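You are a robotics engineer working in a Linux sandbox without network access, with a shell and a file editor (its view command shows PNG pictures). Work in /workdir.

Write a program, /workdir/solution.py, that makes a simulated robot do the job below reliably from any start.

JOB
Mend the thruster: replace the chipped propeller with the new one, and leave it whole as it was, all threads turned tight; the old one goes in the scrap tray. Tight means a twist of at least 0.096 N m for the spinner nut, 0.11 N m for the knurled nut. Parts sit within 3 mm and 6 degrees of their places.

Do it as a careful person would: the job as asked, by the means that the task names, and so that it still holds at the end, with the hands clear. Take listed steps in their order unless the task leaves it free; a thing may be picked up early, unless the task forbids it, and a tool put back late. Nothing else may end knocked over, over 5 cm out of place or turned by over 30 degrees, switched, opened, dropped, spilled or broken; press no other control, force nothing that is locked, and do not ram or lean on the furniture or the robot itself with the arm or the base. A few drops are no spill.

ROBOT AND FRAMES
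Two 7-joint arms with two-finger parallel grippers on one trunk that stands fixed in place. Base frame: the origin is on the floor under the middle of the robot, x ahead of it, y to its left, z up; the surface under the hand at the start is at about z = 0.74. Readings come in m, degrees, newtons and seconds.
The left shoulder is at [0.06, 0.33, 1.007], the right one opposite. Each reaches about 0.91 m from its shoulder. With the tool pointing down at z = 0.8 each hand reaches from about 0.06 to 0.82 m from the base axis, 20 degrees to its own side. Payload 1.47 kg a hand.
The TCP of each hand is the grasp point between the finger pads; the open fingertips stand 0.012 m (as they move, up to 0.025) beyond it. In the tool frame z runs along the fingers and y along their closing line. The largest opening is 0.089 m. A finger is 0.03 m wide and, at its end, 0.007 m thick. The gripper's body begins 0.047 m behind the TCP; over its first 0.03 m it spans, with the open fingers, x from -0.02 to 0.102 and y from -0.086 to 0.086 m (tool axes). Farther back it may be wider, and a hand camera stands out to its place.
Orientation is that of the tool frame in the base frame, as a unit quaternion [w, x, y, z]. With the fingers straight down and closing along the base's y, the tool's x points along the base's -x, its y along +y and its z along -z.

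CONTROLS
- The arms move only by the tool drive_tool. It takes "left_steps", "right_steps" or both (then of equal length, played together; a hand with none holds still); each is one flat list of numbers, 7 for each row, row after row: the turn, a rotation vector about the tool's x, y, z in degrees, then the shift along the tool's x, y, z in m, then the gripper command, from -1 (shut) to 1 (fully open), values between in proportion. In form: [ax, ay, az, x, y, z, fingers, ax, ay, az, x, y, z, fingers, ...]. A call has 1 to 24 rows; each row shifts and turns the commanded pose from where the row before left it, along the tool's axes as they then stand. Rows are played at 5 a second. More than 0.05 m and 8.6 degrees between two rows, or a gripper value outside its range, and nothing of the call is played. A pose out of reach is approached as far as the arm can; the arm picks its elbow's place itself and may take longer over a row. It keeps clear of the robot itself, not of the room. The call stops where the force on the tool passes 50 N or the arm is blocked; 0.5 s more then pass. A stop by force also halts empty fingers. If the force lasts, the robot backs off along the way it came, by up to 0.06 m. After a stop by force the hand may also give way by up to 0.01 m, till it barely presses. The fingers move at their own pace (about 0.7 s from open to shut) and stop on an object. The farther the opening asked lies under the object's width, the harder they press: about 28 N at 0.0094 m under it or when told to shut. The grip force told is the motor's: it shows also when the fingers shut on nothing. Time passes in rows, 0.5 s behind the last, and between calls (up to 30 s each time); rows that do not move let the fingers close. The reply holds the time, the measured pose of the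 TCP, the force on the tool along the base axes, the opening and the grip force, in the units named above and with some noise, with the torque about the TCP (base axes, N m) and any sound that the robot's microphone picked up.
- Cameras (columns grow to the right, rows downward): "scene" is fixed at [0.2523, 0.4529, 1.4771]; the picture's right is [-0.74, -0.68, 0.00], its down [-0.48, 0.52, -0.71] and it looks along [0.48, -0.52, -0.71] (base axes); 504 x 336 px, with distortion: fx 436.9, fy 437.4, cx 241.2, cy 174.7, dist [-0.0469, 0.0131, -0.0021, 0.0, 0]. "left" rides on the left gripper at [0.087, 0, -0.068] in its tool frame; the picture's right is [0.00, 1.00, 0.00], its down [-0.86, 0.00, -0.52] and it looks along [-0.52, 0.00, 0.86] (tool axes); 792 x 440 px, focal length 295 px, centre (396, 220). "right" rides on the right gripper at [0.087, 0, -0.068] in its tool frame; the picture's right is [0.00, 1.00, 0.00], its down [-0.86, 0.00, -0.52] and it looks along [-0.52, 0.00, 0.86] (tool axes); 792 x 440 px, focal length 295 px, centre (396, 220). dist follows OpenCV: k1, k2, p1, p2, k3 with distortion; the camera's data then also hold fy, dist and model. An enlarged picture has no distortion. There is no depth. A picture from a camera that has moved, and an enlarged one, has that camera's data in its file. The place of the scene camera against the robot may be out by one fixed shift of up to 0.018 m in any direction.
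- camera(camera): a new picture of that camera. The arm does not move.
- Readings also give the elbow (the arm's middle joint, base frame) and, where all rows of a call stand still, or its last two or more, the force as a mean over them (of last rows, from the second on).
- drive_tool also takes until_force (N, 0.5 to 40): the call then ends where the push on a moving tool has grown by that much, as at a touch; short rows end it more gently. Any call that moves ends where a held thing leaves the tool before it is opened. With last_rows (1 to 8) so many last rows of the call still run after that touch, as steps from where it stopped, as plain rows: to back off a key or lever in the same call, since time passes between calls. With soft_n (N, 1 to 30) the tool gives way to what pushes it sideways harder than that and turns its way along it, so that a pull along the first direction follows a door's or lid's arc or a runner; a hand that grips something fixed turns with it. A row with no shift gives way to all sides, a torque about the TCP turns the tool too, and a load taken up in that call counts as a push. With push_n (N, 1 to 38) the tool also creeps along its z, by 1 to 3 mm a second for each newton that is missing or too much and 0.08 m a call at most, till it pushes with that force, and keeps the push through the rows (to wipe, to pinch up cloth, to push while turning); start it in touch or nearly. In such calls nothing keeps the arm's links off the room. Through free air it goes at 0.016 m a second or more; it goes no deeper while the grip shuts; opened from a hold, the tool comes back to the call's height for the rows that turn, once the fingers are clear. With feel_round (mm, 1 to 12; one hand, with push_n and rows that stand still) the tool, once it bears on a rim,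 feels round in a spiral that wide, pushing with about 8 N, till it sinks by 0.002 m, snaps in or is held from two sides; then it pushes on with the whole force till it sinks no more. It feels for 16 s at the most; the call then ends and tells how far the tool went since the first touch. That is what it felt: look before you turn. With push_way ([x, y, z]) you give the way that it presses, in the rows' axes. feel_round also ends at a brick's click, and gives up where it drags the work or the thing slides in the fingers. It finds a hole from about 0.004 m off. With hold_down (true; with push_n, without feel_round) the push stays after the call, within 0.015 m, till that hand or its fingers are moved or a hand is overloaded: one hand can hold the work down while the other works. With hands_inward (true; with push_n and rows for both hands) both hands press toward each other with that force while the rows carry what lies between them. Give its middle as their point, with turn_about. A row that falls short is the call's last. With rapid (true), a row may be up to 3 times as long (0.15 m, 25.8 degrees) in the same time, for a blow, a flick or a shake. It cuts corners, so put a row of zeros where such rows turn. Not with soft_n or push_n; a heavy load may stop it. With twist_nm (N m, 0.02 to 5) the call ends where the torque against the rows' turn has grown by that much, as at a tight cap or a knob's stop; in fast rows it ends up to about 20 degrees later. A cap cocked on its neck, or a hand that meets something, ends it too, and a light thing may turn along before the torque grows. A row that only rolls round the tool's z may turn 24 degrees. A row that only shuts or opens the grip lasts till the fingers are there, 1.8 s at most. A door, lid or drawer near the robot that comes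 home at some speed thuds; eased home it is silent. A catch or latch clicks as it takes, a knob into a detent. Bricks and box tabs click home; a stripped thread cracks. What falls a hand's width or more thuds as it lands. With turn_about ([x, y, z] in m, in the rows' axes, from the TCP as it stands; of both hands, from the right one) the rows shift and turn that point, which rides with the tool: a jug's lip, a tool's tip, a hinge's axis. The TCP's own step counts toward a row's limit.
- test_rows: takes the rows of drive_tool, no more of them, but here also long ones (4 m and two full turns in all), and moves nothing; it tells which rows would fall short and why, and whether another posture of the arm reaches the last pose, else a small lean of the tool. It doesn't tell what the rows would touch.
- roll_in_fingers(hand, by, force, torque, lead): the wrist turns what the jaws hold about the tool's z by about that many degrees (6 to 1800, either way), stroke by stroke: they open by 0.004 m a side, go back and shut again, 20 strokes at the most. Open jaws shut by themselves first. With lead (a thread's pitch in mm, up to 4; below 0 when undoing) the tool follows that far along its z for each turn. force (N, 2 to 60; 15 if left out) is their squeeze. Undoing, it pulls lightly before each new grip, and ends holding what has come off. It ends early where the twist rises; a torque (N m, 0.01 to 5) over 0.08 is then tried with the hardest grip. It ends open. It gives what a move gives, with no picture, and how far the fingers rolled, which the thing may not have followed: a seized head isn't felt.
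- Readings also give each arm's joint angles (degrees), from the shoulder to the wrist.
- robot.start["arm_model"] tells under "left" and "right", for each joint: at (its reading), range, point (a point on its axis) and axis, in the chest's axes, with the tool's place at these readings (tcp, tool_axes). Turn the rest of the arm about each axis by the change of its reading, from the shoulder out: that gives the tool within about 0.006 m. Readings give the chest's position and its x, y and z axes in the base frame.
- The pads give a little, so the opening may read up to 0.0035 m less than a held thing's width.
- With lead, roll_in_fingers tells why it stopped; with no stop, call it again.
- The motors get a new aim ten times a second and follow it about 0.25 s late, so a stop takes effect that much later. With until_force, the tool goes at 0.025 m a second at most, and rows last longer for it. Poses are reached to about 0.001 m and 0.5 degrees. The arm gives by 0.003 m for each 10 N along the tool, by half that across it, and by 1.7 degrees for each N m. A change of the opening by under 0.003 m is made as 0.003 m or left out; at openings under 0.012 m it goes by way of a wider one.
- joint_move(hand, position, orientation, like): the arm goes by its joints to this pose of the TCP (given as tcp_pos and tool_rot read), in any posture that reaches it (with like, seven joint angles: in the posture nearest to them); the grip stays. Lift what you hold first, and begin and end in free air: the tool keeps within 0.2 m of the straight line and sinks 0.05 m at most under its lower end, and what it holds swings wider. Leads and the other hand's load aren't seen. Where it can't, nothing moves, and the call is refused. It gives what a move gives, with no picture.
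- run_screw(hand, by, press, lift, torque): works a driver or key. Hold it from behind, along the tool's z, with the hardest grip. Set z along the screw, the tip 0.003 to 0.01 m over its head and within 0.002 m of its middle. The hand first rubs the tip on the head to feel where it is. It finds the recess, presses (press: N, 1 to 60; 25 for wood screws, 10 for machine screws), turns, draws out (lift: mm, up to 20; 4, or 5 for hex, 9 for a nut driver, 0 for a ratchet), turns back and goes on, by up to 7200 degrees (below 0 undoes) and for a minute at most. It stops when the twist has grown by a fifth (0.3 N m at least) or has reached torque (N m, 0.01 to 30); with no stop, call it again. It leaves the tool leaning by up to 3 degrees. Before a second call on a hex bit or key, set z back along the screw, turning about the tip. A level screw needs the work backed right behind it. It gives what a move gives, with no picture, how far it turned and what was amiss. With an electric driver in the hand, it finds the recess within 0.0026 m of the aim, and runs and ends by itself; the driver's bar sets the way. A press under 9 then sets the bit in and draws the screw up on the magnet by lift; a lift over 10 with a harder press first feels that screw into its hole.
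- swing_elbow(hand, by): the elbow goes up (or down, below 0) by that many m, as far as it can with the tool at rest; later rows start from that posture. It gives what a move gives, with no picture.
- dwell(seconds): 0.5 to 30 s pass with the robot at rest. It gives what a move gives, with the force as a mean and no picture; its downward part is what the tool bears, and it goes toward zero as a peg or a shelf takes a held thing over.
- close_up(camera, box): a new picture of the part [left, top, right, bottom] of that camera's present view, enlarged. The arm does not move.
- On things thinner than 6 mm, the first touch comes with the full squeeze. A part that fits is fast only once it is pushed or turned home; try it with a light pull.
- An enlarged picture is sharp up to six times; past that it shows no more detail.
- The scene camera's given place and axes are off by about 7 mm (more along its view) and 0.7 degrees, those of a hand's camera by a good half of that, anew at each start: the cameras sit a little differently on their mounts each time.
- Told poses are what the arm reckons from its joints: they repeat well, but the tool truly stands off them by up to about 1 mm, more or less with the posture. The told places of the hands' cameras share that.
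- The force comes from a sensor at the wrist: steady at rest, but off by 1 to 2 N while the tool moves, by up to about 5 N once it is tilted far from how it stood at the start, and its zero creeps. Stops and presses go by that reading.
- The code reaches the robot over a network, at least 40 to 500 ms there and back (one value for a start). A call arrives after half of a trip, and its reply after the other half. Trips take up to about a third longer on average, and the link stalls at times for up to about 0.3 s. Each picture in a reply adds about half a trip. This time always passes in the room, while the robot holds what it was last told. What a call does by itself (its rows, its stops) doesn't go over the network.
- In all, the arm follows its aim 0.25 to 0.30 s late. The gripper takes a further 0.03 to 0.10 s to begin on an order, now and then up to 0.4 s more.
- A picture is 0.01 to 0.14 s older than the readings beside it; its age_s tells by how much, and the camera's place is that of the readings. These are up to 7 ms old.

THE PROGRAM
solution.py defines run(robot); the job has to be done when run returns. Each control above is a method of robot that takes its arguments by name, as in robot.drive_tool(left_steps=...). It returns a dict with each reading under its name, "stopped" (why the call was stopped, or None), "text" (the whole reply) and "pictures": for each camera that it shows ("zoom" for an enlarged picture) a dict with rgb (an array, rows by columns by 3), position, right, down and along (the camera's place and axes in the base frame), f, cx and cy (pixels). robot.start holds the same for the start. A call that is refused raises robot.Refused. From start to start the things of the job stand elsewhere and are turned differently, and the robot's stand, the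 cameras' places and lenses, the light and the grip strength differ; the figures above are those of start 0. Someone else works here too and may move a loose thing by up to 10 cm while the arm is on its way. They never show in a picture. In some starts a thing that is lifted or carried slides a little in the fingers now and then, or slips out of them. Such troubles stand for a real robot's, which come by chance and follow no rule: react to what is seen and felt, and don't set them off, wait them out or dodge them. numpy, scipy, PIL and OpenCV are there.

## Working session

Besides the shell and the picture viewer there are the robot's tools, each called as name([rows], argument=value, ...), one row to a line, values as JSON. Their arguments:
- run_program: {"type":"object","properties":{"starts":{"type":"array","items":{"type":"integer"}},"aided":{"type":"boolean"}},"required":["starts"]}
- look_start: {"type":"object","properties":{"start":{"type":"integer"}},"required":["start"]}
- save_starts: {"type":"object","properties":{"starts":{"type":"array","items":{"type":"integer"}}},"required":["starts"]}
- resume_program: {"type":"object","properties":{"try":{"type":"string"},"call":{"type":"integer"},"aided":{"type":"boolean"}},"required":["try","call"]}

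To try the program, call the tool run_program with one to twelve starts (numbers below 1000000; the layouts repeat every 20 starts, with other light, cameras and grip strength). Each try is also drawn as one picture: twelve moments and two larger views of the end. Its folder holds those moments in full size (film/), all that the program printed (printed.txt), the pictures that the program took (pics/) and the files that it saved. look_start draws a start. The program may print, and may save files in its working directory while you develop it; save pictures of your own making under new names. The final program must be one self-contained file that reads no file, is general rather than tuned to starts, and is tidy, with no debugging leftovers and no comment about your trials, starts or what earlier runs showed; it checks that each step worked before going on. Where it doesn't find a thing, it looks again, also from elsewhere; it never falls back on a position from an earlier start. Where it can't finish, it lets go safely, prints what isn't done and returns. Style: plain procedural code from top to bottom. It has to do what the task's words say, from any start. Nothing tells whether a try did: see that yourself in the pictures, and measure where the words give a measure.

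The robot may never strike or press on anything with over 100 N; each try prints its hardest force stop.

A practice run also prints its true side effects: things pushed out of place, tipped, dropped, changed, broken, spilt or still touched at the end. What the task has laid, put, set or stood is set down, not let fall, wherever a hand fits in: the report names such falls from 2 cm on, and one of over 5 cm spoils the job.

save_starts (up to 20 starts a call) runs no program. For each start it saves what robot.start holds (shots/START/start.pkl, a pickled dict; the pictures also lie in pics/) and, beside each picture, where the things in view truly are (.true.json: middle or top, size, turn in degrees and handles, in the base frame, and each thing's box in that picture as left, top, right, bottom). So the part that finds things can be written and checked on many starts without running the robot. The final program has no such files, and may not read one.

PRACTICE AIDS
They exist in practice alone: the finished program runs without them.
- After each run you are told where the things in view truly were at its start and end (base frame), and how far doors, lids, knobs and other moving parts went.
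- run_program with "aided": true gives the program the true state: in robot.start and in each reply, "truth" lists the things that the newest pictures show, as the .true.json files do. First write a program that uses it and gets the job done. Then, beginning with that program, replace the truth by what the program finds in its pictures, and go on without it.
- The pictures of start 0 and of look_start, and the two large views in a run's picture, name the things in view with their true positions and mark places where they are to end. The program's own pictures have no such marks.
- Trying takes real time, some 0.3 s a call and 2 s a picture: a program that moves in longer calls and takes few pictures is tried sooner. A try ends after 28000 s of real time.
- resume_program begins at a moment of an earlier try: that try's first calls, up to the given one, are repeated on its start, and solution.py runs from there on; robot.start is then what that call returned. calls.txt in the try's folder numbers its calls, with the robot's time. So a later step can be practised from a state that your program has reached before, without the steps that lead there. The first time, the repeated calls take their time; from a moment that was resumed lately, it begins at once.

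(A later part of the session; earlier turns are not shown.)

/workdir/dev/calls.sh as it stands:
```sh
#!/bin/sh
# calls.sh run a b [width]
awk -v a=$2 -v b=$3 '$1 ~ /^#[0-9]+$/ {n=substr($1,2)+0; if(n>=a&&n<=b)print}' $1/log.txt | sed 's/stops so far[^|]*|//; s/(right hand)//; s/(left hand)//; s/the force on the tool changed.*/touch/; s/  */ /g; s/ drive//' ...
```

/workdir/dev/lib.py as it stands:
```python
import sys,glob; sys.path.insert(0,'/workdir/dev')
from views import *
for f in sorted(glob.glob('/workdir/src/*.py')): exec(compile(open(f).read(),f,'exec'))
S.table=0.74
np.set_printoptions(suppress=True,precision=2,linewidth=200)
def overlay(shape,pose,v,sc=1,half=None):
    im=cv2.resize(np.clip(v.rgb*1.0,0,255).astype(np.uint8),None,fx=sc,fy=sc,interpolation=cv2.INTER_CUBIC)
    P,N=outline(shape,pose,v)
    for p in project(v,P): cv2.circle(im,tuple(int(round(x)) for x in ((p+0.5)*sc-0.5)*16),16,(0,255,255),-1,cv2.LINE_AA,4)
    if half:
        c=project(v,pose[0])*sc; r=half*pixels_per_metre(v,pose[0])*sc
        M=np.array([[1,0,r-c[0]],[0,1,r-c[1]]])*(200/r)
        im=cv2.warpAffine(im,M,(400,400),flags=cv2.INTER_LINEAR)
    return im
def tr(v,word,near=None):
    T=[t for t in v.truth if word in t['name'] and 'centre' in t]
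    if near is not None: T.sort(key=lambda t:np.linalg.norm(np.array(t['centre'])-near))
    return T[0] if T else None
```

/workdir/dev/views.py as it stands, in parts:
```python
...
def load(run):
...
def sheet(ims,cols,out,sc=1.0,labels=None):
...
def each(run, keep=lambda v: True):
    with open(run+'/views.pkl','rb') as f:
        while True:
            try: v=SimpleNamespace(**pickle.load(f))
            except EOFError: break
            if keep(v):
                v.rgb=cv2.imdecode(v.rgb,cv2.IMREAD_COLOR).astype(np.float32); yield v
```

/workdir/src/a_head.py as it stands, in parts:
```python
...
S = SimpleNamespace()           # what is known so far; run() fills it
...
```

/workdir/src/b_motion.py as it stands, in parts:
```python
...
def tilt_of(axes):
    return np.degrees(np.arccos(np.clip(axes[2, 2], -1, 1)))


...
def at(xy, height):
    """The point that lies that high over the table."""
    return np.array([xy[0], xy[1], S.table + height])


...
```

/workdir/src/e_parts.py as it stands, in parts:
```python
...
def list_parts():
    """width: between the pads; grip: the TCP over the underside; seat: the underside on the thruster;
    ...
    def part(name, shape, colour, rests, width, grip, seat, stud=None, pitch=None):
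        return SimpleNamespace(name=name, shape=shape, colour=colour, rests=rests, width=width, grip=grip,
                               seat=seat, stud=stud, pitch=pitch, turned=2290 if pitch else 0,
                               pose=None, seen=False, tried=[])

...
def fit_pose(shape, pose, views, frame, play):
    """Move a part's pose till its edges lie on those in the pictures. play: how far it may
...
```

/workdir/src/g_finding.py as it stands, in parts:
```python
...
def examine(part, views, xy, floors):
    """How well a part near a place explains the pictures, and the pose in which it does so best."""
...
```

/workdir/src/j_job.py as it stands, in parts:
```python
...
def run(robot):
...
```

```bash
cd /workdir && dev/calls.sh runs/016_start46 493 575 125 | sed 's/ q \[[^]]*\]//; s/ l-*0\.[0-9] r-*0\.[0-9]//' | awk 'NR<26 || NR>56'; n=$(grep -B3 "lift -> False" runs/016_start49/log.txt | grep -o '#[0-9]*' | tail -1 | tr -d '#'); dev/calls.sh runs/016_start49 $((n-6)) $((n+1)) 140 | sed 's/ q \[[^]]*\]//'
```

```text
 #494 845.0 l n11 [484.7 80.7 856.4] y119.6 F [0.2, 0.1, -0.6] Mz 0.02 w 0.0317 0.0 stop
 #495 846.3 l n1 [484.3 80.4 856.3] y119.5 F [-1.2, -0.1, -0.5] Mz 0.01 w 0.0191 27.5 sto
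 #496 847.5 l n6 [484.2 80.6 856.6] y119.6 F [-0.8, 0.3, -0.5] Mz 0.03 w 0.0191 28.1 STO
 #497 848.5 l n1 [484.2 80.6 856.6] y119.6 F [-0.1, 0.0, -0.5] Mz 0.01 w 0.0314 0.1 stop
 #498 849.6 l n2 [483.4 80.2 890.2] y119.6 F [0.4, 0.2, -0.8] Mz 0.0 w 0.0314 0.0 stops so
 #499 851.4 l n6 [483.8 79.6 890.9] y13.9 F [0.0, 0.0, -0.5] Mz 0.01 w 0.0314 0.1 stop
 #501 855.0 l n9 [484.4 79.8 854.1] y14.7 F [-0.1, 0.3, -0.2] Mz 0.01 w 0.0314 0.0 sto
 #502 855.8 l n1 [484.5 79.7 854.5] y14.7 F [-0.1, 0.1, -0.5] Mz 0.01 w 0.0314 0.1 st
 #503 856.7 l n1 [484.4 79.6 853.4] y14.7 F [0.1, 0.1, -0.3] Mz 0.01 w 0.0314 0.1 stop
 #504 857.8 l n1 [484.3 79.8 853.4] y14.7 F [-0.3, 0.7, -0.2] Mz 0.01 w 0.0201 28.4 st
 #505 860.8 l n12 [484.1 80.3 854.2] y-75.3 F [0.1, 0.7, -0.6] Mz -0.13 w 0.0201 28.1 s
 #506 861.9 l n1 [484.2 80.3 854.2] y-75.3 F [0.3, 0.0, -0.5] Mz 0.0 w 0.032 0.1 stops 
 #507 865.1 l n13 [484.7 79.6 854.1] y14.6 F [0.3, 0.0, -0.3] Mz 0.01 w 0.032 0.3 sto
 #508 866.2 l n1 [484.4 80. 854.8] y14.7 F [-0.5, 1.4, -0.2] Mz -0.02 w 0.0201 27.9 s
 #509 869.2 l n12 [484.4 79.5 855.7] y-75.4 F [0.3, 0.8, -0.1] Mz -0.14 w 0.0201 27.5 
 #510 870.3 l n1 [484.4 79.5 855.8] y-75.4 F [0.2, -0.1, -0.3] Mz 0.01 w 0.032 0.0 sto
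 #511 873.7 l n13 [484.1 80.5 855.5] y14.7 F [0.1, 0.2, -0.5] Mz 0.01 w 0.032 0.0 st
 #512 874.9 l n1 [484.3 80.2 855.6] y14.7 F [0.5, -0.7, -0.4] Mz -0.02 w 0.0201 28.2
 #513 876.8 l n6 [484.1 80.1 855.7] y149.4 F [0.1, -0.4, -0.5] Mz -0.13 w 0.0201 28.0 sto
 #514 877.9 l n6 [484.2 80. 855.7] y149.5 F [-0.6, 0.3, 0.6] Mz 0.01 w 0.0201 28.3 STOP 2
 #515 879.0 l n1 [484.2 80. 855.7] y149.5 F [0.1, 0.2, -0.7] Mz 0.02 w 0.032 0.1 stops so
 #516 880.2 l n2 [484.4 80.6 891.6] y149.6 F [0.3, -0.2, -0.1] Mz 0.0 w 0.032 0.1 stops so
 #517 882.2 l n7 [484.3 80.4 890.8] y14.5 F [0.1, 0.0, -0.5] Mz 0.0 w 0.032 0.0 stops 
 #519 885.8 l n9 [484.7 79.7 853.8] y14.2 F [0.1, 0.0, -0.3] Mz 0.0 w 0.032 0.1 stop
 #520 886.6 l n1 [484.8 79.6 854.1] y14.2 F [-0.1, -0.1, -0.4] Mz 0.0 w 0.032 0.0 st
 #553 943.2 l n7 [484. 80. 891.2] y14.5 F [0.1, 0.1, -0.6] Mz 0.01 w 0.0317 0.2 stops s
 #555 946.8 l n9 [484.3 80.4 853.6] y14.4 F [-0.1, -0.2, -0.5] Mz 0.02 w 0.0317 0.0 sto
 #556 947.6 l n1 [484.1 80.4 853.9] y14.2 F [0.0, -0.1, -0.1] Mz 0.01 w 0.0317 0.0 stop
 #557 948.7 l n2 [484.3 80.3 853.9] y14.8 F [0.3, 0.1, -0.4] Mz 0.02 w 0.0317 0.0 sto
 #558 950.0 l n1 [484.3 80.3 853.8] y14.8 F [0.2, 0.0, -0.4] Mz 0.01 w 0.0195 28.4 st
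 #559 953.0 l n12 [484.3 80.1 854.5] y-75.3 F [0.1, -0.2, -0.7] Mz 0.01 w 0.0195 28.2 s
 #560 954.1 l n1 [484.4 80.1 855.6] y-75.5 F [-0.1, 0.2, -0.5] Mz 0.02 w 0.0317 0.1 sto
 #561 957.3 l n13 [484.2 79.6 854. ] y14.4 F [0.1, 0.1, -0.5] Mz 0.01 w 0.0317 0.1 st
 #562 958.6 l n1 [484.3 79.7 853.9] y14.5 F [0.2, -0.1, -0.7] Mz 0.01 w 0.0195 27.3 s
 #563 961.6 l n12 [484.1 79.9 855.1] y-75.3 F [0.0, 0.2, -0.7] Mz 0.02 w 0.0195 27.8 
 #564 962.6 l n1 [484.2 79.9 855.2] y-75.5 F [0.1, 0.2, -0.7] Mz 0.01 w 0.0317 0.0 sto
 #565 965.7 l n12 [484.9 80.6 855.1] y14.2 F [0.0, 0.0, -0.8] Mz 0.01 w 0.0317 0.1 stop
 #566 966.8 l n1 [484.6 80.2 855. ] y14.4 F [-0.1, 0.0, -0.5] Mz 0.01 w 0.0195 27.9 st
 #567 968.7 l n6 [484.5 80.3 855.1] y149.4 F [0.1, 0.0, -0.7] Mz 0.01 w 0.0195 28.1 stops
 #568 970.6 l n6 [484.4 79.9 883.6] y149.5 F [0.1, 0.1, -0.9] Mz 0.01 w 0.0195 27.6 stops
 #569 971.5 l n1 [484.4 79.9 883.5] y149.5 F [0.2, 0.1, -0.9] Mz 0.02 w 0.0195 27.9 stops
 #572 974.1 l n2 [486.2 79.3 864.6] y149.5 l-1.8 r0.3 F [0.0, 0.0, -0.7] Mz 0.01 w 0.0195 28.5 stop
 #574 976.0 l n1 [485.7 79.3 863.1] y149.5 l-1.8 r0.3 F [0.2, 0.4, -0.7] Mz 0.02 w 0.0195 27.7 stop
 #575 977.8 l n8 [485.6 79.5 858. ] y149.5 l-1.8 r0.3 F [0.1, 0.3, -0.8] Mz 0.02 w 0.0195 28.3 STOP
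 #231 403.6 r n12 [484.2 -66.4 861.7] y-13.2 l0.3 r-0.3 F [-16.9, 2.0, 3.8] Mz -0.02 w 0.0205 27.9 
 #232 405.3 r n1 [484.2 -66.4 861.7] y-13.4 l0.4 r-0.2 F [-0.7, 0.3, 0.0] Mz 0.0 w 0.0335 0.1 
 #233 408.7 r n13 [491.8 -70.5 860.6] y76.6 l-0.0 r-0.9 F [-6.6, 0.2, 0.3] Mz 0.03 w 0.0348 2.7 
 #234 409.9 r n1 [485.6 -67.9 860. ] y76.9 l0.3 r-0.2 F [-18.8, -0.1, 4.2] Mz 0.03 w 0.0205 27.8 
 #235 412.0 r n6 [486.5 -66.1 860.2] y-148.2 l0.3 r-0.0 F [-14.2, 3.5, 3.2] Mz -0.03 w 0.0205 28.0 
 #236 413.3 r n6 [486.4 -66.1 860.2] y-148.3 l0.2 r0.1 F [-0.8, 0.2, 0.1] Mz -0.02 w 0.0205 28.4 STOP 3 : touch
 #237 414.5 r n1 [486.4 -66. 860.3] y-148.2 l0.2 r0.1 F [-0.7, 0.3, 0.1] Mz 0.0 w 0.0324 0.0 
 #238 415.7 r n2 [486.7 -66.6 890.9] y-148.3 l0.2 r0.1 F [-0.7, 0.3, -0.2] Mz 0.0 w 0.0324 0.1 
```

```bash
cd /workdir && dev/calls.sh runs/016_start49 186 212 135 | sed 's/ l-*0\.[0-9] r-*0\.[0-9]//; s/Mz.*w / /'; python3 - <<'EOF'
import re,glob,numpy as np
for f in sorted(glob.glob('runs/01[56]_*/log.txt')):
    L=open(f).read().split('\n'); cur=None; out=[]
    for l in L:
        m=re.match(r'> *(unscrew|screw_down)',l)
        if m: cur=[m[1],0,[]]
        m=re.search(r'drive (\w) .* F \[(.*?)\] .* q \[(.*?)\]',l)
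        if m and cur:
            F=np.array(m[2].split(','),float); cur[1]=max(cur[1],np.hypot(*F[:2])); cur[2].append(int(m[3].split()[2])); h=m[1]
        if re.match(r'< *(unscrew|screw_down)',l): out.append('%s%s %.0f(%d,%d)'%(cur[0][0],h,cur[1],min(cur[2]),max(cur[2]))); cur=None
    print(f[5:16],' '.join(out))
EOF
```

```text
 #188 302.8 l n6 [547.5 129. 891.3] y-87.2 F [-0.2, -0.1, -0.2]  0.0888 0.1 q [ 19 16 4 110 -2 55 116] 
 #191 311.6 l n7 [548.5 128.6 891.2] y157.6 F [0.0, -0.2, 0.0]  0.0888 0.1 q [ 7 16 17 110 -5 54 4] 
 #192 315.3 l n10 [ 331.2 400.4 1037.5] y-165.5 F [-0.2, -0.2, -0.1]  0.0888 0.0 q [-14 -40 -1 139 0 80 0] 
 #193 318.2 r n10 [485.7 -66.7 891.1] y-148.4 F [-0.7, 0.1, -0.1]  0.034 0.1 q [ 8 12 25 117 -7 53 5] 
 #194 319.9 r n4 [ 485.1 -67.2 1040.8] y-148.5 F [-0.6, 0.2, -0.3]  0.034 0.1 q [ 7 4 26 100 -2 76 2] 
 #195 321.4 joint r n0 [ 485.7 -66.7 1040.4] y-148.4 F [-0.6, 0.2, 0.0]  0.034 0.1 q [ 22 4 10 100 -1 76 1] 
 #196 323.2 r n5 [485.8 -66.8 891.3] y-148.4 F [-0.7, 0.1, 0.3]  0.034 0.1 q [ 28 11 4 117 0 52 0] 
 #197 325.4 r n6 [485.5 -66.6 890.7] y76.8 F [-0.6, 0.1, -0.2]  0.034 0.0 q [ 38 11 -7 117 2 52 133] 
 #199 329.1 r n8 [486.3 -66.5 857. ] y76.5 F [-0.6, 0.2, 0.0]  0.034 0.1 q [ 38 14 -6 119 2 48 134] 
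 #200 330.1 r n1 [486.4 -66.5 857.3] y76.5 F [-0.7, 0.2, -0.1]  0.034 0.0 q [ 38 14 -7 119 2 48 134] 
 #201 331.2 r n1 [485.9 -67.9 856.1] y76.5 F [-0.7, 0.3, 0.0]  0.034 0.1 q [ 38 14 -7 119 2 47 134] 
 #202 332.6 r n1 [485.5 -67.8 856.1] y76.4 F [-1.1, 0.9, 0.0]  0.0213 27.7 q [ 38 14 -7 119 2 47 134] 
 #203 335.8 r n12 [484.9 -66.3 856.6] y-13.0 F [-3.4, 1.0, 3.3]  0.0213 27.8 q [ 7 15 26 119 -9 48 -129] 
 #204 337.5 r n1 [484.8 -66.4 856.5] y-12.7 F [-0.5, 0.1, -0.1]  0.034 0.1 q [ 7 15 26 119 -9 48 -129] 
 #205 340.9 r n13 [487.1 -68.1 855.8] y75.7 F [-0.5, 0.7, -0.3]  0.034 0.0 q [ 36 14 -5 119 1 47 135] 
 #206 342.1 r n1 [485.9 -67.3 855.7] y76.0 F [-3.6, 0.7, 0.6]  0.0208 27.8 q [ 36 14 -5 119 1 47 135] 
 #207 345.3 r n12 [485. -66.6 856. ] y-13.8 F [-2.9, 3.0, -1.7]  0.0208 27.6 q [ 5 15 28 119 -10 48 -128] 
 #208 347.0 r n1 [485.1 -66.5 856.1] y-13.6 F [-0.6, 0.4, -0.2]  0.0335 0.1 q [ 5 16 28 119 -10 48 -128] 
 #209 350.6 r n13 [488. -68.1 858.1] y76.0 F [-0.6, 0.2, 0.1]  0.0335 0.1 q [ 35 14 -4 119 1 48 135] 
 #210 351.9 r n1 [485.9 -67.5 857.7] y76.0 F [-4.8, 0.2, 0.8]  0.0205 27.3 q [ 35 14 -3 119 1 48 135] 
 #211 355.1 r n12 [485.1 -66.5 858.2] y-13.8 F [-5.8, 1.8, -0.2]  0.0205 27.5 q [ 4 15 29 119 -10 48 -127] 
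 #212 356.7 r n1 [485.1 -66.5 858.2] y-13.9 F [-0.6, 0.2, -0.2]  0.0335 0.0 q [ 4 15 29 119 -10 48 -127] 
015_start41 ur 2(-17,17) ur 3(-11,31) ur 2(-1,41) sr 4(-23,14) sr 4(-23,11) sr 6(-16,27)
015_start42 ur 3(-14,23) ur 3(-3,36) ur 3(-1,34) sr 3(-2,32) sr 14(-22,12) sr 5(-9,28)
015_start43 ur 3(-18,17) ul 3(-19,23) ur 3(-14,28) sr 4(-14,29) sr 4(-13,20) sl 3(-13,26)
015_start44 ul 4(-15,23) ul 4(-15,10) ul 3(-9,28) sl 3(-2,31) sl 3(-3,35) sl 3(1,24)
016_start45 ur 5(-24,23) ul 4(-28,15) ul 2(-22,26) sl 3(-17,30) sr 3(-25,22) sl 3(-29,14)
016_start46 ul 4(-22,15) ul 3(-23,4) ul 3(-18,15) ul 1(-18,12) ul 2(-20,10) ul 1(-20,9) ul 0(-20,10) sl 5(-19,18) sl 3(-18,18) sl 5(-19,6)
016_start47 ur 5(-17,36) ul 3(-26,18) ul 2(-20,28) sl 4(-17,30) sl 3(-18,31) sl 2(-16,26)
016_start48 ur 3(-21,26) ul 3(-30,13) ul 4(-31,16) sl 3(-24,22) sr 3(-20,27) sl 4(-14,26)
016_start49 ur 19(-7,31) ur 2(1,34) ul 4(-22,27) ur 5(-1,42) sr 4(-4,37) sr 3(-13,20) sr 4(-9,36)
016_start50 ur 4(-25,23) ul 3(-30,20) ur 4(-8,43) sr 3(-23,27) sr 3(-32,17) sl 3(-26,24)
016_start51 ul 3(-21,17) ul 3(-22,4) ul 3(-9,20) sl 3(-14,19) sl 2(-20,17) sl 2(-14,10)
016_start52 ur 3(-22,28) ul 3(-23,23) ul 3(-10,38) sl 3(-13,33) sl 3(-11,37) sl 4(-11,30)
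016_start53 ur 4(-8,30) ul 4(-14,25) ul 3(-7,32) ul 1(-18,19) ul 1(-23,16) sl 3(-20,18) sl 3(-28,17) sr 4(-15,34)
016_start54 ur 3(-22,22) ur 3(-13,32) ur 2(-8,35) sr 5(-18,26) sr 3(-12,26) sr 9(-9,39)
016_start55 ur 5(-17,19) ur 3(-9,33) ur 3(-14,26) sr 7(-10,30) sr 4(-18,16) sr 5(-13,31)
016_start56 ur 3(-15,24) ur 4(-11,34) ur 4(-2,45) sr 22(-122,-91) sr 3(-30,9) sr 5(-25,23)
```

```bash
cd /workdir && dev/calls.sh runs/016_start49 212 234 135 | sed 's/Mz.*w / /'; echo; python3 dev/tr.py runs/016_start56 t600-950 60; grep -n "put_on\|look_in_hand ->" runs/016_start56/log.txt | sed -n 5,24p | cut -c1-130
```

```text
 #212 356.7 r n1 [485.1 -66.5 858.2] y-13.9 l0.1 r0.1 F [-0.6, 0.2, -0.2]  0.0335 0.0 q [ 4 15 29 119 -10 48 -127] 
 #213 360.2 r n13 [488.8 -68.4 859.3] y76.4 l0.3 r-0.4 F [-0.6, 0.3, 0.1]  0.0335 0.1 q [ 34 14 -3 118 0 48 135] 
 #214 361.4 r n1 [485.7 -67.4 858.7] y76.7 l0.5 r-0.1 F [-6.8, 0.0, 1.5]  0.0205 27.9 q [ 34 14 -2 119 0 48 135] 
 #215 364.6 r n12 [484.7 -66.3 859.2] y-13.2 l-0.2 r-0.1 F [-7.8, 1.9, 0.4]  0.0205 27.6 q [ 4 15 30 119 -10 48 -128] 
 #216 366.3 r n1 [484.8 -66.3 859.3] y-13.3 l-0.1 r-0.1 F [-0.8, 0.3, 0.1]  0.0335 0.1 q [ 4 15 30 119 -10 48 -128] 
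 #217 369.7 r n13 [489.8 -69.3 859.1] y76.4 l0.2 r-0.1 F [-0.7, 0.1, 0.1]  0.0335 0.1 q [ 34 14 -2 118 0 48 135] 
 #218 370.9 r n1 [485.6 -67.7 858.9] y76.8 l0.5 r0.3 F [-8.9, -0.2, 3.1]  0.0205 27.6 q [ 34 14 -2 118 0 48 134] 
 #219 374.2 r n12 [484.6 -66.3 859.4] y-13.1 l-0.0 r-0.2 F [-10.4, 2.5, 1.3]  0.0205 27.9 q [ 3 16 30 119 -10 48 -128] 
 #220 375.9 r n1 [484.7 -66.3 859.5] y-13.1 l0.1 r-0.1 F [-0.7, 0.5, 0.2]  0.0335 0.2 q [ 3 16 30 119 -10 48 -128] 
 #221 379.4 r n13 [490.7 -70.2 860.8] y76.2 l0.0 r-0.4 F [-1.2, 0.0, 0.4]  0.0335 0.1 q [ 33 14 -2 118 0 48 135] 
 #222 380.8 r n1 [485.7 -67.8 859.9] y76.8 l0.3 r0.1 F [-10.5, 1.4, 2.5]  0.0219 27.5 q [ 33 14 -2 119 0 48 135] 
 #223 384.1 r n12 [484.8 -66.4 860.5] y-13.1 l0.3 r-0.4 F [-11.8, 2.7, 2.2]  0.0219 28.1 q [ 3 16 30 118 -11 49 -128] 
 #224 385.7 r n1 [484.8 -66.5 860.5] y-13.2 l0.3 r-0.4 F [-0.5, 0.2, -0.2]  0.034 0.0 q [ 3 16 30 118 -10 49 -128] 
 #225 389.1 r n13 [491.4 -70.6 860.1] y76.6 l-0.0 r-0.3 F [-1.8, -0.2, -0.4]  0.034 0.4 q [ 33 14 -2 118 0 48 134] 
 #226 390.4 r n1 [485.8 -67.4 859.6] y76.6 l0.1 r0.4 F [-13.3, 0.7, 2.7]  0.0205 27.8 q [ 33 14 -1 118 0 48 135] 
 #227 393.6 r n12 [484.8 -66.5 860.1] y-13.2 l0.2 r-0.0 F [-14.7, 1.7, 0.8]  0.0205 27.9 q [ 2 16 31 119 -10 48 -128] 
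 #228 395.3 r n1 [485. -66.5 860.2] y-13.3 l0.2 r-0.0 F [-0.8, 0.2, -0.2]  0.0335 0.1 q [ 2 16 31 119 -10 49 -128] 
 #229 398.9 r n13 [491.9 -70.6 861.3] y76.2 l0.1 r-0.5 F [-4.2, -0.7, 1.0]  0.034 1.7 q [ 33 14 -2 118 0 48 135] 
 #230 400.4 r n1 [485.6 -68.4 861.1] y76.7 l0.2 r0.5 F [-17.1, -0.6, 4.1]  0.0205 28.0 q [ 33 14 -1 118 0 48 134] 
 #231 403.6 r n12 [484.2 -66.4 861.7] y-13.2 l0.3 r-0.3 F [-16.9, 2.0, 3.8]  0.0205 27.9 q [ 2 16 31 118 -10 49 -128] 
 #232 405.3 r n1 [484.2 -66.4 861.7] y-13.4 l0.4 r-0.2 F [-0.7, 0.3, 0.0]  0.0335 0.1 q [ 2 16 31 118 -10 49 -127] 
 #233 408.7 r n13 [491.8 -70.5 860.6] y76.6 l-0.0 r-0.9 F [-6.6, 0.2, 0.3]  0.0348 2.7 q [ 32 14 -1 119 0 47 135] 
 #234 409.9 r n1 [485.6 -67.9 860. ] y76.9 l0.3 r-0.2 F [-18.8, -0.1, 4.2]  0.0205 27.8 q [ 33 13 -1 119 0 48 135] 

set_down True #377
SEEN 0.64 487 -190 758 t0
SEEN 0.68 642 6 753 t0
   g 642 6 780 wr15 l0 w14.8 c0.00 grasp True #417 put_on True height 56.1 #426
SEEN 0.59 535 -70 810 t1
is_seated True #439
SEEN 0.49 438 116 749 t9
   g 442 108 773 wr76 l6 w20.0 c0.03 grasp True #462 put_on False height 107.9 #467
   g 383 48 776 wr-16 l32 w19.6 c0.00 set_down True #477
SEEN 0.68 410 64 752 t4
   g 410 64 767 wr-15 l0 w20.0 c0.00 grasp True #493 put_on True height 88.4 #502 screw_down True turned [0, 0, 0, 2465, 0, 0] #556
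SEEN 0.71 536 -70 835 t0
is_seated True #564
433:<    look_in_hand -> True share 0.70 mid [ 1.   0.  26.8] lean -0.3 at [ 487.8 -188.3  773.3] tilt 0.5 yaw -14.5 | no truth cp
498:>  put_on() t=680
502:<    look_in_hand -> True share 0.62 mid [-0.1 -0.  27.2] lean -3.1 at [535.  -69.2 867.4] tilt 3.2 yaw 46.5 | no truth cpu 0.
506:<  put_on -> True height 56.1 cpu 0.2
564:>  put_on() t=760
570:<    look_in_hand -> True share 0.64 mid [ 9.3 -0.1 32.5] lean 32.3 at [538.2 -67.6 863.6] tilt 32.9 yaw -100.9 | no truth cpu
571:<  put_on -> False height 107.9 cpu 0.3
581:<      look_in_hand -> True share 0.57 mid [ 9.2  0.2 33.3] lean 34.2 at [404.7  63.  768.4] tilt 5.2 yaw -93.2 | no truth cpu
617:>  put_on() t=815
621:<    look_in_hand -> True share 0.68 mid [-0.4  0.1 13.2] lean 1.0 at [536.2 -69.4 868.2] tilt 4.3 yaw -64.2 | no truth cpu 0.
625:<  put_on -> True height 88.4 cpu 0.3
732:>  put_on() t=982
737:<    look_in_hand -> True share 0.73 mid [ 0.3 -0.2 21.5] lean 0.0 at [534.9 -69.1 879.2] tilt 0.2 yaw -179.9 | no truth cpu 0
741:<  put_on -> True height 50.2 cpu 0.3
789:>  put_on() t=1045
793:<    look_in_hand -> True share 0.78 mid [-0.2 -0.  24.4] lean 0.7 at [ 535. -116.  870.] tilt 0.8 yaw 40.0 | no truth cpu 0.2
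797:<  put_on -> True height 90.6 cpu 0.3
898:>  put_on() t=1186
902:<    look_in_hand -> True share 0.79 mid [-0.9 -0.1 25.4] lean 1.2 at [535.1 -24.5 868.2] tilt 0.9 yaw -22.8 | no truth cpu 0.
909:<    look_in_hand -> True share 0.77 mid [-0.6 -0.1 24.9] lean 2.4 at [536.5 -23.6 857.3] tilt 1.4 yaw -21.1 | no truth cpu 0.
```

```bash
cd /workdir && dev/calls.sh runs/016_start56 440 506 135 | sed 's/Mz.*w / /; s/ r-*0\.[0-9]//; s/F \[[^]]*\]//'; sed -n '/t=7[0-6][0-9]/,+0p' runs/016_start56/log.txt | head -20; grep -n "examine ->" runs/016_start56/log.txt | sed -n 12,18p | cut -c1-120
```

```text
 #442 720.2 r n5 [536.8 -68.6 890.1] y-151.6 l-0.2   0.0888 0.0 q [ 18 19 12 106 -5 56 4] 
 #443 722.8 r n6 [436.3 119.2 889.5] y-129.9 l0.0   0.0888 0.0 q [ 33 28 20 95 -11 60 7] 
 #444 725.0 r n4 [ 436.9 119.5 1039. ] y-130.1 l0.0   0.0888 0.0 q [34 24 21 76 -9 82 5] 
 #445 726.1 joint r n0 [ 436.9 119.2 1039.4] y-129.8 l-0.3   0.0888 0.1 q [49 23 2 75 -1 82 0] 
 #446 727.7 r n5 [437.3 119.7 890.6] y-130.3 l0.3   0.0888 0.1 q [48 26 2 95 -1 59 1] 
 #447 729.3 r n5 [437.1 119.5 890.5] y-14.9 l-0.1   0.0888 0.1 q [ 33 28 20 94 -11 60 -108] 
 #450 732.2 r n6 [437. 119.6 890.1] y-130.5 l0.0   0.0888 0.0 q [48 26 3 95 -1 59 1] 
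 #453 735.3 r n6 [436.1 119.6 890.6] y114.9 l-0.1   0.0888 0.1 q [ 64 27 -16 95 8 59 110] 
 #456 743.6 r n2 [444.2 104.1 890.4] y114.9 l-0.2   0.032 0.0 q [ 62 26 -16 96 9 59 108] 
 #457 746.2 r n9 [444.4 103.9 890.9] y-55.3 l-0.2   0.032 0.0 q [ 37 26 13 96 -7 59 -72] 
 #458 747.1 r n1 [444.7 104.2 889.9] y-55.4 l5.8   0.032 0.1 q [ 34 25 15 98 -1 56 -77] 
 #459 751.0 r n16 [443.5 104.2 812.7] y-55.4 l5.9   0.032 0.0 q [ 34 31 15 102 -2 46 -77] 
 #461 755.6 r n11 [441.8 107.8 774.8] y-55.4 l5.9   0.032 0.0 q [ 36 35 12 103 -2 42 -77] 
 #462 756.6 r n1 [441.8 107.8 774.9] y-55.4 l5.9   0.0196 28.0 q [ 36 35 12 103 -2 41 -77] 
 #463 759.1 r n9 [441.6 108.4 814.3] y-55.4 l5.9   0.0196 27.6 q [ 36 31 13 102 -1 46 -77] 
 #464 759.9 r n1 [441.7 108.2 821.4] y-55.4 l5.9   0.0196 27.8 q [ 35 31 14 102 -1 47 -77] 
 #465 760.9 r n1 [440.8 111.3 826. ] y-55.0 l-0.1   0.0196 27.9 q [ 40 31 11 99 -7 51 -71] 
 #466 762.3 r n4 [439.8 111.3 825.9] y-129.9 l-0.1   0.0196 27.9 q [51 31 -2 99 1 50 -1] 
 #467 764.7 r n9 [530.2 -71.8 896.6] y-151.0 l-0.3   0.0196 27.7 q [ 37 17 -9 107 3 56 -2] 
 #470 769.5 r n9 [396.9 57.2 834.2] y-146.5 l0.1   0.0196 27.8 q [ 53 18 -4 117 2 45 14] 
 #471 771.4 r n5 [383.4 48.5 821.2] y-146.4 l32.3   0.0196 27.7 q [ 96 18 -53 141 -58 -8 74] 
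 #472 773.4 r n7 [383.3 48.9 791.7] y-146.3 l32.4   0.0196 27.7 q [ 99 28 -57 141 -55 -17 76] 
 #475 778.0 r n14 [382.4 47.4 769.4] y-146.2 l34.1   0.0196 28.4 q [104 38 -60 142 -47 -25 75] STOP 14
 #476 779.0 r n1 [382.4 47.4 769.3] y-146.4 l34.1   0.0316 0.0 q [104 38 -60 142 -47 -25 75] 
 #477 781.5 r n9 [368.3 38.1 890.1] y-146.0 l33.8   0.0316 0.0 q [ 171 7 -124 148 -39 3 53] 
 #478 783.1 r n5 [404.5 61.5 889.6] y-146.4 l0.0   0.0888 0.1 q [ 174 -27 -118 111 -28 59 35] 
 #479 784.7 r n5 [404.5 61.9 890.4] y113.5 l-0.5   0.0888 0.0 q [ 169 -32 -112 110 -34 61 138] 
 #482 787.5 r n5 [404.2 61.7 890.9] y-131.1 l0.3   0.0888 0.1 q [163 -51 -96 108 -53 73 34] 
 #485 790.5 r n6 [404.2 61.1 890.1] y-16.3 l0.1   0.0888 0.0 q [163 -66 -87 107 -66 86 -74] 
 #488 801.6 r n1 [410.8 64.3 890.1] y-16.3 l0.1   0.0316 0.2 q [164 -66 -87 105 -66 86 -75] 
 #489 803.4 r n6 [410.6 64.6 889.2] y-147.1 l-0.1   0.0316 0.0 q [165 -49 -99 107 -52 73 49] 
 #490 807.4 r n17 [409.9 64.4 806.4] y-146.6 l-0.1   0.0316 0.1 q [ 168 -54 -108 110 -59 64 52] 
 #492 811.0 r n10 [410.3 64.6 766.2] y-146.6 l0.0   0.0316 0.1 q [ 171 -57 -112 110 -63 61 54] 
 #493 812.0 r n1 [410.3 64.6 766.2] y-146.6 l0.0   0.02 27.8 q [ 171 -57 -112 110 -63 61 54] 
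 #494 814.5 r n9 [410.1 64.5 806.5] y-146.6 l0.0   0.02 27.6 q [ 168 -54 -108 110 -59 64 52] 
 #495 815.3 r n1 [410.1 64.2 809.5] y-146.6 l0.0   0.02 27.2 q [ 168 -54 -107 110 -59 65 52] 
 #496 817.5 r n8 [536.9 -69.1 881.5] y-151.3 l-0.4   0.02 27.4 q [ 149 -51 -102 103 -52 73 33] 
 #499 820.0 r n3 [535. -69.3 863.3] y-151.2 l1.3   0.02 28.4 q [ 148 -52 -102 106 -56 70 35] 
 #501 821.9 r n1 [535.4 -69.3 861.8] y-151.3 l1.2   0.02 27.6 q [ 148 -52 -102 106 -56 70 35] 
 #502 823.5 r n8 [536. -70. 854.5] y-151.3 l1.2   0.02 28.3 q [ 148 -53 -103 106 -56 69 35] STOP 6 : 
 #503 828.4 r n21 [536. -69.7 854.3] y73.5 l1.0   0.02 28.1 q [ 160 -36 -122 106 -36 59 159] 
 #504 829.3 r n1 [536. -69.7 854.4] y73.5 l1.0   0.032 0.1 q [ 160 -36 -122 106 -36 59 159] 
 #505 830.1 r n1 [536. -69.7 854.3] y73.5 l1.0   0.032 0.1 q [ 160 -36 -122 106 -36 59 159] 
 #506 833.3 r n13 [535.4 -69.4 854.3] y-16.2 l0.2   0.032 0.0 q [147 -68 -92 104 -69 83 -95] 
>      examine(new propeller, [ns,ns,ns], [535.6 -69.6], [56. 59. 62.]) t=713
>      examine(chipped propeller, [ns,ns,ns], [535.1 -69.5 810. ], [56. 59. 62.]) t=713
>fit(spinner nut) t=713
>  fetch(spinner nut, [535.6 -69.6 834.2]) t=713
>    find(spinner nut, [535.6 -69.6 834.2]) t=713
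>      inspect(spinner nut, right, [436.9 119.4]) t=713
>        examine(spinner nut, [ns,ns,ns], [436.9 119.4], [0,0.004,0.01]) t=736
>        examine(knurled nut, [ns,ns,ns], [438.  116.2 749.3], [0,0.004,0.01]) t=736
>    grasp(spinner nut, right, [ns,ns,ns,ns]) t=736
>      roomiest(right, spinner nut, [ns,ns,ns,ns]) t=736
>    lift() t=757
>  put_on() t=760
>    look_in_hand() t=765
>  park([535.6 -69.6 834.2]) t=766
>    set_down([[[ 436.6 -291.6],0],[[403.6  62.4],0.01021],[[ 406.6 -279.6],0.06535],[[ 568.6 -285.6],0.07033]]) t=766
>      roomiest(right, spinner nut, [ns,ns,ns,ns]) t=766
600:<        examine ->  share 0.40 at [410.6  63.7 748.8] tilt 177.6 yaw 0.1 | no truth col 0.94 cpu 3.3
694:<      examine ->  share 0.71 at [536.3 -70.2 835.4] tilt 0.4 yaw -0.0 | no truth col 0.99 cpu 2.1
696:<      examine ->  share 0.36 at [536.5 -71.  833.6] tilt 165.1 yaw 115.5 | no truth col 0.82 cpu 4.1
716:<        examine ->  share 0.77 at [374.6 -87.4 758.6] tilt 0.4 yaw 127.4 | no truth col 0.44 cpu 3.8
754:<      examine ->  share 0.67 at [536.5 -70.  808.6] tilt 0.3 yaw 0.0 | no truth col 0.46 cpu 3.1
771:<        examine ->  share 0.76 at [471.1  71.5 749.8] tilt 1.2 yaw 60.6 | no truth col 1.00 cpu 2.4
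773:<        examine ->  share 0.58 at [471.2  72.  759.5] tilt 24.5 yaw 70.0 | no truth col 1.00 cpu 2.7
```

```bash
cd /workdir && ls runs | grep 014; cat dev/tail_x.py | head -40; cat runs/014*/printed.txt | cut -c1-200 | head -70; sed -n 1,40p dev/views.py
```

```text
014_start3
def run(robot):
    R = Proxy(robot)
    S.robot, S.reading, S.table, S.held, S.tray = R, robot.start, TABLE_GUESS, None, None
    S.aim = {}; S.fingers = {hand: finger_command(opening_of(hand)) for hand in SIDE}
    for hand in SIDE: adopt_reading(hand)
    hand = 'right'; way = np.array([np.cos(.6), np.sin(.6)])
    for d in (0.33, 0.38, 0.43, 0.5, 0.6, 0.69):
        xy = SHOULDER[hand] + d * way
        for lean in (40, -30):
            out = []
            for w in (-120, -90, -60, -30, 0, 30, 60, 90, 120):
                stand_aside('left'); travel(hand, xy, 0.15)
                move(hand, yaw=middle_yaw(hand, xy) + w)
                why = move(hand, lean=lean)
                q = np.round(S.reading[hand + '_joint angles']).astype(int); e = S.reading[hand + '_elbow'][2]
                move(hand, lean=0)
                q3 = S.reading[hand + '_joint angles'][2]
                out.append('%d:%s%d,%d,%d,%d e%.0f b%.0f' % (w, '!' if why else '', q[2], q[3], q[5], q[6], e * 100, q3))
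            dlog('@@', d, lean, ' | '.join(out))
import pickle, cv2, numpy as np, sys
from types import SimpleNamespace
def load(run):
    out=[]
    with open(run+'/views.pkl','rb') as f:
        while True:
            try: d=pickle.load(f)
            except EOFError: break
            d['rgb']=cv2.imdecode(d['rgb'],cv2.IMREAD_COLOR).astype(np.float32)
            out.append(SimpleNamespace(**d))
    return out
def sheet(ims,cols,out,sc=1.0,labels=None):
    ims=[cv2.resize(np.clip(i,0,255).astype(np.uint8),None,fx=sc,fy=sc,interpolation=cv2.INTER_AREA if sc<1 else cv2.INTER_CUBIC) for i in ims]
    h=max(i.shape[0] for i in ims); w=max(i.shape[1] for i in ims)
    rows=-(-len(ims)//cols); S=np.zeros((rows*h,cols*w,3),np.uint8)
    for k,i in enumerate(ims):
        i=np.ascontiguousarray(i)
        if labels: cv2.putText(i,str(labels[k]),(3,14),0,0.45,(0,255,0),1)
        S[k//cols*h:k//cols*h+i.shape[0],k%cols*w:k%cols*w+i.shape[1]]=i
    cv2.imwrite(out,S[...,::-1])
def each(run, keep=lambda v: True):
    with open(run+'/views.pkl','rb') as f:
        while True:
            try: v=SimpleNamespace(**pickle.load(f))
            except EOFError: break
            if keep(v):
                v.rgb=cv2.imdecode(v.rgb,cv2.IMREAD_COLOR).astype(np.float32); yield v
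```

```bash
cd /workdir && grep '^@@' runs/014_start3/log.txt | cut -c1-260; cat > /tmp/v.py <<'EOF'
exec(open('/workdir/dev/lib.py').read())
V=list(each('runs/016_start56',lambda v:(718<v.t<740 or 764<v.t<768) ))
sheet([v.rgb for v in V],2,'/tmp/f.png',0.8,[v.caller for v in V])
EOF
python3 /tmp/v.py; grep -n "look_in_hand ->\|set_down ->" runs/016_start56/log.txt | sed -n 1,10p | cut -c1-130
```

```text
@@ 0.33 40 -120:42,130,81,152 e130 b22 | -90:49,146,62,128 e130 b17 | -60:47,164,36,97 e126 b12 | -30:-10,173,29,96 e127 b-38 | 0:-46,175,14,61 e124 b-51 | 30:-34,178,11,-60 e125 b-2 | 60:-42,163,37,-101 e127 b-6 | 90:-40,146,63,-130 e130 b-11 | 120:-36,130,80
@@ 0.33 -30 -120:-2,160,46,76 e129 b22 | -90:-3,147,61,54 e130 b16 | -60:-2,136,72,35 e130 b10 | -30:1,128,79,18 e130 b4 | 0:0,125,81,0 e130 b0 | 30:3,128,79,-17 e130 b-3 | 60:4,136,72,-34 e130 b-8 | 90:6,147,60,-54 e130 b-12 | 120:5,160,45,-78 e129 b-18
@@ 0.38 40 -120:27,120,84,152 e128 b17 | -90:31,136,67,134 e130 b13 | -60:36,153,40,112 e130 b9 | -30:42,168,5,71 e128 b2 | 0:1,175,-12,0 e130 b1 | 30:-38,168,6,-76 e128 b0 | 60:-27,152,43,-114 e130 b-1 | 90:-20,136,67,-134 e130 b-2 | 120:-18,120,83,-150 e128 
@@ 0.38 -30 -120:-3,151,42,76 e130 b15 | -90:-4,138,60,54 e130 b10 | -60:0,126,73,36 e130 b8 | -30:3,117,80,19 e129 b2 | 0:0,114,84,0 e128 b1 | 30:3,117,81,-18 e129 b-1 | 60:7,126,73,-36 e130 b-1 | 90:8,138,60,-55 e130 b-6 | 120:8,151,42,-77 e130 b-10
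@@ 0.43 40 -120:7,109,84,147 e127 b4 | -90:14,126,68,133 e129 b7 | -60:21,143,46,117 e130 b8 | -30:25,153,15,100 e130 b4 | 0:-1,166,-14,-3 e131 b5 | 30:-14,153,17,-103 e130 b5 | 60:-7,143,46,-117 e130 b7 | 90:-1,126,68,-132 e129 b7 | 120:-2,109,84,-146 e127 b2
@@ 0.43 -30 -120:-1,142,42,77 e130 b9 | -90:3,129,60,57 e130 b10 | -60:6,115,74,39 e128 b10 | -30:9,105,84,22 e127 b10 | 0:10,101,88,3 e126 b11 | 30:12,105,85,-16 e127 b11 | 60:16,115,76,-35 e128 b12 | 90:19,128,61,-56 e130 b13 | 120:22,142,41,-78 e130 b12
@@ 0.5 40 -120:-3,90,88,141 e123 b0 | -90:2,111,70,128 e127 b4 | -60:6,129,47,115 e129 b7 | -30:7,139,20,102 e130 b10 | 0:12,152,-12,-2 e130 b12 | 30:19,139,20,-102 e130 b16 | 60:23,129,44,-113 e129 b20 | 90:22,112,65,-123 e127 b19 | 120:25,91,85,-134 e123 b23
@@ 0.5 -30 -120:4,128,42,80 e129 b3 | -90:4,114,62,60 e128 b3 | -60:7,98,78,43 e125 b6 | -30:9,85,90,24 e123 b8 | 0:10,79,95,4 e121 b12 | 30:12,84,92,-17 e123 b15 | 60:13,97,81,-37 e125 b16 | 90:18,113,65,-56 e128 b20 | 120:21,127,45,-78 e129 b23
@@ 0.6 40 -120:-17,49,100,128 e112 b-8 | -90:-16,86,71,116 e121 b-4 | -60:-15,108,45,104 e125 b1 | -30:-18,121,17,89 e127 b5 | 0:-2,131,-7,14 e127 b13 | 30:49,124,9,-72 e126 b15 | 60:42,110,38,-94 e125 b20 | 90:39,87,66,-107 e120 b25 | 120:37,50,98,-121 e112 b
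@@ 0.6 -30 -120:2,106,46,87 e126 b-9 | -90:3,87,69,67 e122 b-6 | -60:7,63,90,49 e117 b-1 | -30:8,22,115,29 e107 b10 | 0:!9,25,114,2 e108 b10 | 30:6,20,116,-26 e106 b11 | 60:8,65,89,-44 e118 b17 | 90:13,88,70,-62 e123 b23 | 120:15,106,48,-81 e126 b26
@@ 0.69 40 -120:!-17,21,95,120 e106 b-9 | -90:-21,46,82,104 e111 b-5 | -60:-21,85,47,92 e120 b-0 | -30:-21,102,18,70 e123 b5 | 0:3,110,1,12 e124 b10 | 30:40,104,13,-47 e122 b16 | 60:44,86,42,-79 e118 b20 | 90:40,47,80,-98 e110 b24 | 120:!28,26,94,-118 e108 b20
@@ 0.69 -30 -120:-5,79,55,92 e120 b-17 | -90:2,46,83,75 e112 b-14 | -60:!-2,23,94,57 e107 b-2 | -30:!2,21,95,30 e106 b3 | 0:!5,24,94,1 e107 b5 | 30:!8,27,92,-28 e108 b6 | 60:!6,20,96,-56 e106 b10 | 90:3,46,84,-74 e112 b16 | 120:9,78,57,-90 e120 b21
227:<      look_in_hand -> True share 0.83 mid [-1.1 -0.  20.5] lean 0.9 at [468.3  71.4 765. ] tilt 0.7 yaw 20.0 | no truth cpu 0
231:<    set_down -> True cpu 0.9
289:<      look_in_hand -> True share 0.85 mid [-0.6 -0.  20. ] lean 1.2 at [420.8  -4.1 763.3] tilt 1.3 yaw 8.9 | no truth cpu 0.
293:<    set_down -> True cpu 0.9
323:<      look_in_hand -> True share 0.77 mid [-0.3 -0.2 20.7] lean 0.0 at [373.9 -86.9 772.8] tilt 0.5 yaw -51.9 | no truth cpu 
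327:<    set_down -> True cpu 0.8
388:<      look_in_hand -> True share 0.72 mid [-0.1  0.  13.2] lean 0.7 at [437.1 118.8 771. ] tilt 0.7 yaw 66.1 | no truth cpu 0
392:<    set_down -> True cpu 0.8
433:<    look_in_hand -> True share 0.70 mid [ 1.   0.  26.8] lean -0.3 at [ 487.8 -188.3  773.3] tilt 0.5 yaw -14.5 | no truth cp
437:<  set_down -> True cpu 0.5
```

View /tmp/f.png

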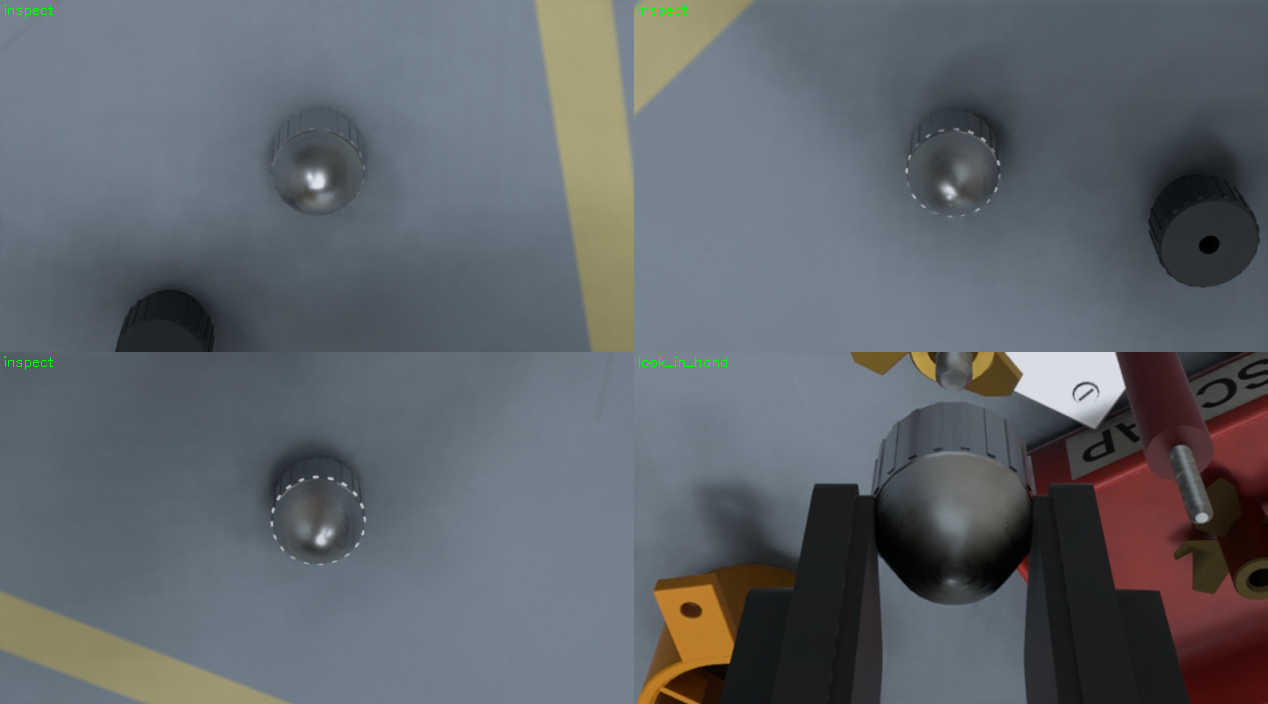

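```bash
cd /workdir && cat > dev/triples.py <<'EOF'
# collects inspect triples of some runs into /tmp/tri_<part>.pkl (png-encoded)
import pickle,glob,sys,collections
from types import SimpleNamespace
D=collections.defaultdict(list)
for r in sorted(sum([glob.glob(a) for a in sys.argv[1:]],[])):
    cur=[]
    with open(r+'/views.pkl','rb') as f:
        while True:
            try: d=pickle.load(f)
            except EOFError: break
            if d['caller']=='inspect':
                d['run']=r; cur.append(d)
                if len(cur)==3: D[d['part']].append(cur); cur=[]
for k,v in D.items(): pickle.dump(v,open(f'/tmp/tri_{k}.pkl','wb')); print(k,len(v))
EOF
python3 dev/triples.py 'runs/01[56]_*'; cat > /tmp/v.py <<'EOF'
exec(open('/workdir/dev/lib.py').read())
def dec(d): 
    v=SimpleNamespace(**d); v.rgb=cv2.imdecode(v.rgb,cv2.IMREAD_COLOR).astype(np.float32); return v
S.parts=list_parts(); part=S.parts[3]
T=pickle.load(open('/tmp/tri_3.pkl','rb')); ims=[]; lab=[]
for t in T:
    if t[0]['floors'][0]>0.01: continue
    V=[dec(d) for d in t]; S.table=V[0].table
    share,pose=examine(part,V,V[0].point[:2],V[0].floors)
    if pose is None: print(V[0].run,'none'); continue
    p2,s2=fit_pose(part.shape,(at(pose[0],0.0125),np.eye(3)),V,np.eye(3),[0.003,0.003,0.001,1,1,1])
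    sh=[fit_pose(part.shape,p2,[v],v.axes,[5e-4,5e-4,1e-4,.1,.1,.1])[1] for v in V]
    print(V[0].run[5:],int(V[0].t),'%.2f z%.1f t%.0f'%(share,(pose[0][2]-S.table)*1000,tilt_of(pose[1])),'| %.2f'%s2,np.array(sh),(p2[0]-pose[0])*1000)
    if share<0.56 and len(ims)<12: ims+=[overlay(part.shape,pose,v,2,0.022) for v in V]; lab+=['%s %.2f'%(V[0].run[5:],share)]*3
sheet(ims,6,'/tmp/f.png',0.65,lab)
EOF
python3 /tmp/v.py
```

```text
5 51
4 32
3 50
2 34
0 37
1 35
015_start41 825 0.66 z12.6 t4 | 0.60 [0.58 0.58 0.63] [-0.19  0.11  0.15]
015_start41 860 0.70 z12.7 t3 | 0.71 [0.74 0.74 0.68] [-0.06  0.14  0.06]
runs/015_start41 none
015_start41 927 0.57 z11.2 t159 | 0.52 [0.56 0.47 0.46] [-1.93 -2.45  4.11]
015_start41 945 0.73 z10.2 t88 | 0.32 [0.3  0.31 0.37] [ 0.02 -0.09  0.31]
015_start41 1003 0.69 z12.9 t1 | 0.66 [0.7  0.72 0.65] [-0.03  0.01  0.03]
015_start42 851 0.54 z11.9 t2 | 0.53 [0.58 0.44 0.53] [-0.03 -0.01  0.23]
015_start43 789 0.61 z12.4 t0 | 0.58 [0.62 0.59 0.61] [-0.   -0.01  0.  ]
015_start44 794 0.61 z13.1 t1 | 0.52 [0.48 0.56 0.64] [-0.01 -0.02  0.02]
015_start44 833 0.65 z12.5 t2 | 0.61 [0.61 0.61 0.67] [-0.03  0.05 -0.01]
016_start45 838 0.73 z12.3 t2 | 0.71 [0.73 0.8  0.64] [-0.08  0.02  0.1 ]
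016_start46 646 0.59 z12.8 t1 | 0.55 [0.51 0.58 0.62] [-0.02  0.03  0.02]
016_start46 678 0.63 z12.1 t2 | 0.62 [0.6  0.64 0.65] [0.02 0.05 0.24]
016_start46 711 0.56 z13.0 t0 | 0.55 [0.52 0.52 0.61] [ 0.02  0.02 -0.01]
016_start46 740 0.67 z12.6 t1 | 0.63 [0.63 0.64 0.61] [-0.02  0.05  0.15]
016_start46 777 0.54 z12.7 t0 | 0.53 [0.51 0.49 0.6 ] [ 0.02 -0.02 -0.03]
016_start47 861 0.68 z12.9 t1 | 0.66 [0.69 0.68 0.67] [0.01 0.01 0.03]
016_start48 785 0.61 z12.8 t2 | 0.65 [0.67 0.56 0.67] [-0.15  0.1   0.13]
runs/016_start48 none
016_start48 864 0.65 z12.5 t1 | 0.61 [0.53 0.69 0.63] [-0.   -0.03  0.05]
016_start49 915 0.63 z13.0 t2 | 0.57 [0.66 0.56 0.6 ] [-0.02  0.04  0.07]
016_start49 949 0.67 z12.7 t2 | 0.64 [0.65 0.67 0.64] [-0.06  0.08 -0.09]
016_start49 982 0.65 z12.5 t3 | 0.67 [0.62 0.71 0.64] [-0.06  0.    0.05]
016_start49 1057 0.54 z13.0 t2 | 0.52 [0.56 0.46 0.59] [-0.07  0.05  0.07]
016_start50 716 0.54 z12.5 t3 | 0.56 [0.59 0.56 0.55] [0.01 0.01 0.22]
016_start51 636 0.56 z12.3 t2 | 0.52 [0.64 0.47 0.51] [-0.12 -0.07  0.32]
016_start52 676 0.67 z12.6 t3 | 0.62 [0.67 0.63 0.62] [0.03 0.07 0.15]
016_start53 840 0.61 z12.2 t0 | 0.60 [0.6  0.49 0.64] [-0.05 -0.01  0.01]
016_start54 763 0.66 z11.8 t2 | 0.60 [0.66 0.67 0.64] [-0.03  0.05 -0.1 ]
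016_start55 799 0.65 z12.3 t1 | 0.60 [0.68 0.61 0.62] [-0.01  0.02 -0.  ]
016_start56 730 0.49 z9.1 t9 | 0.64 [0.67 0.66 0.72] [-0.9   3.21  3.18]
016_start56 785 0.68 z12.3 t4 | 0.53 [0.54 0.45 0.66] [0.   0.09 0.17]
```

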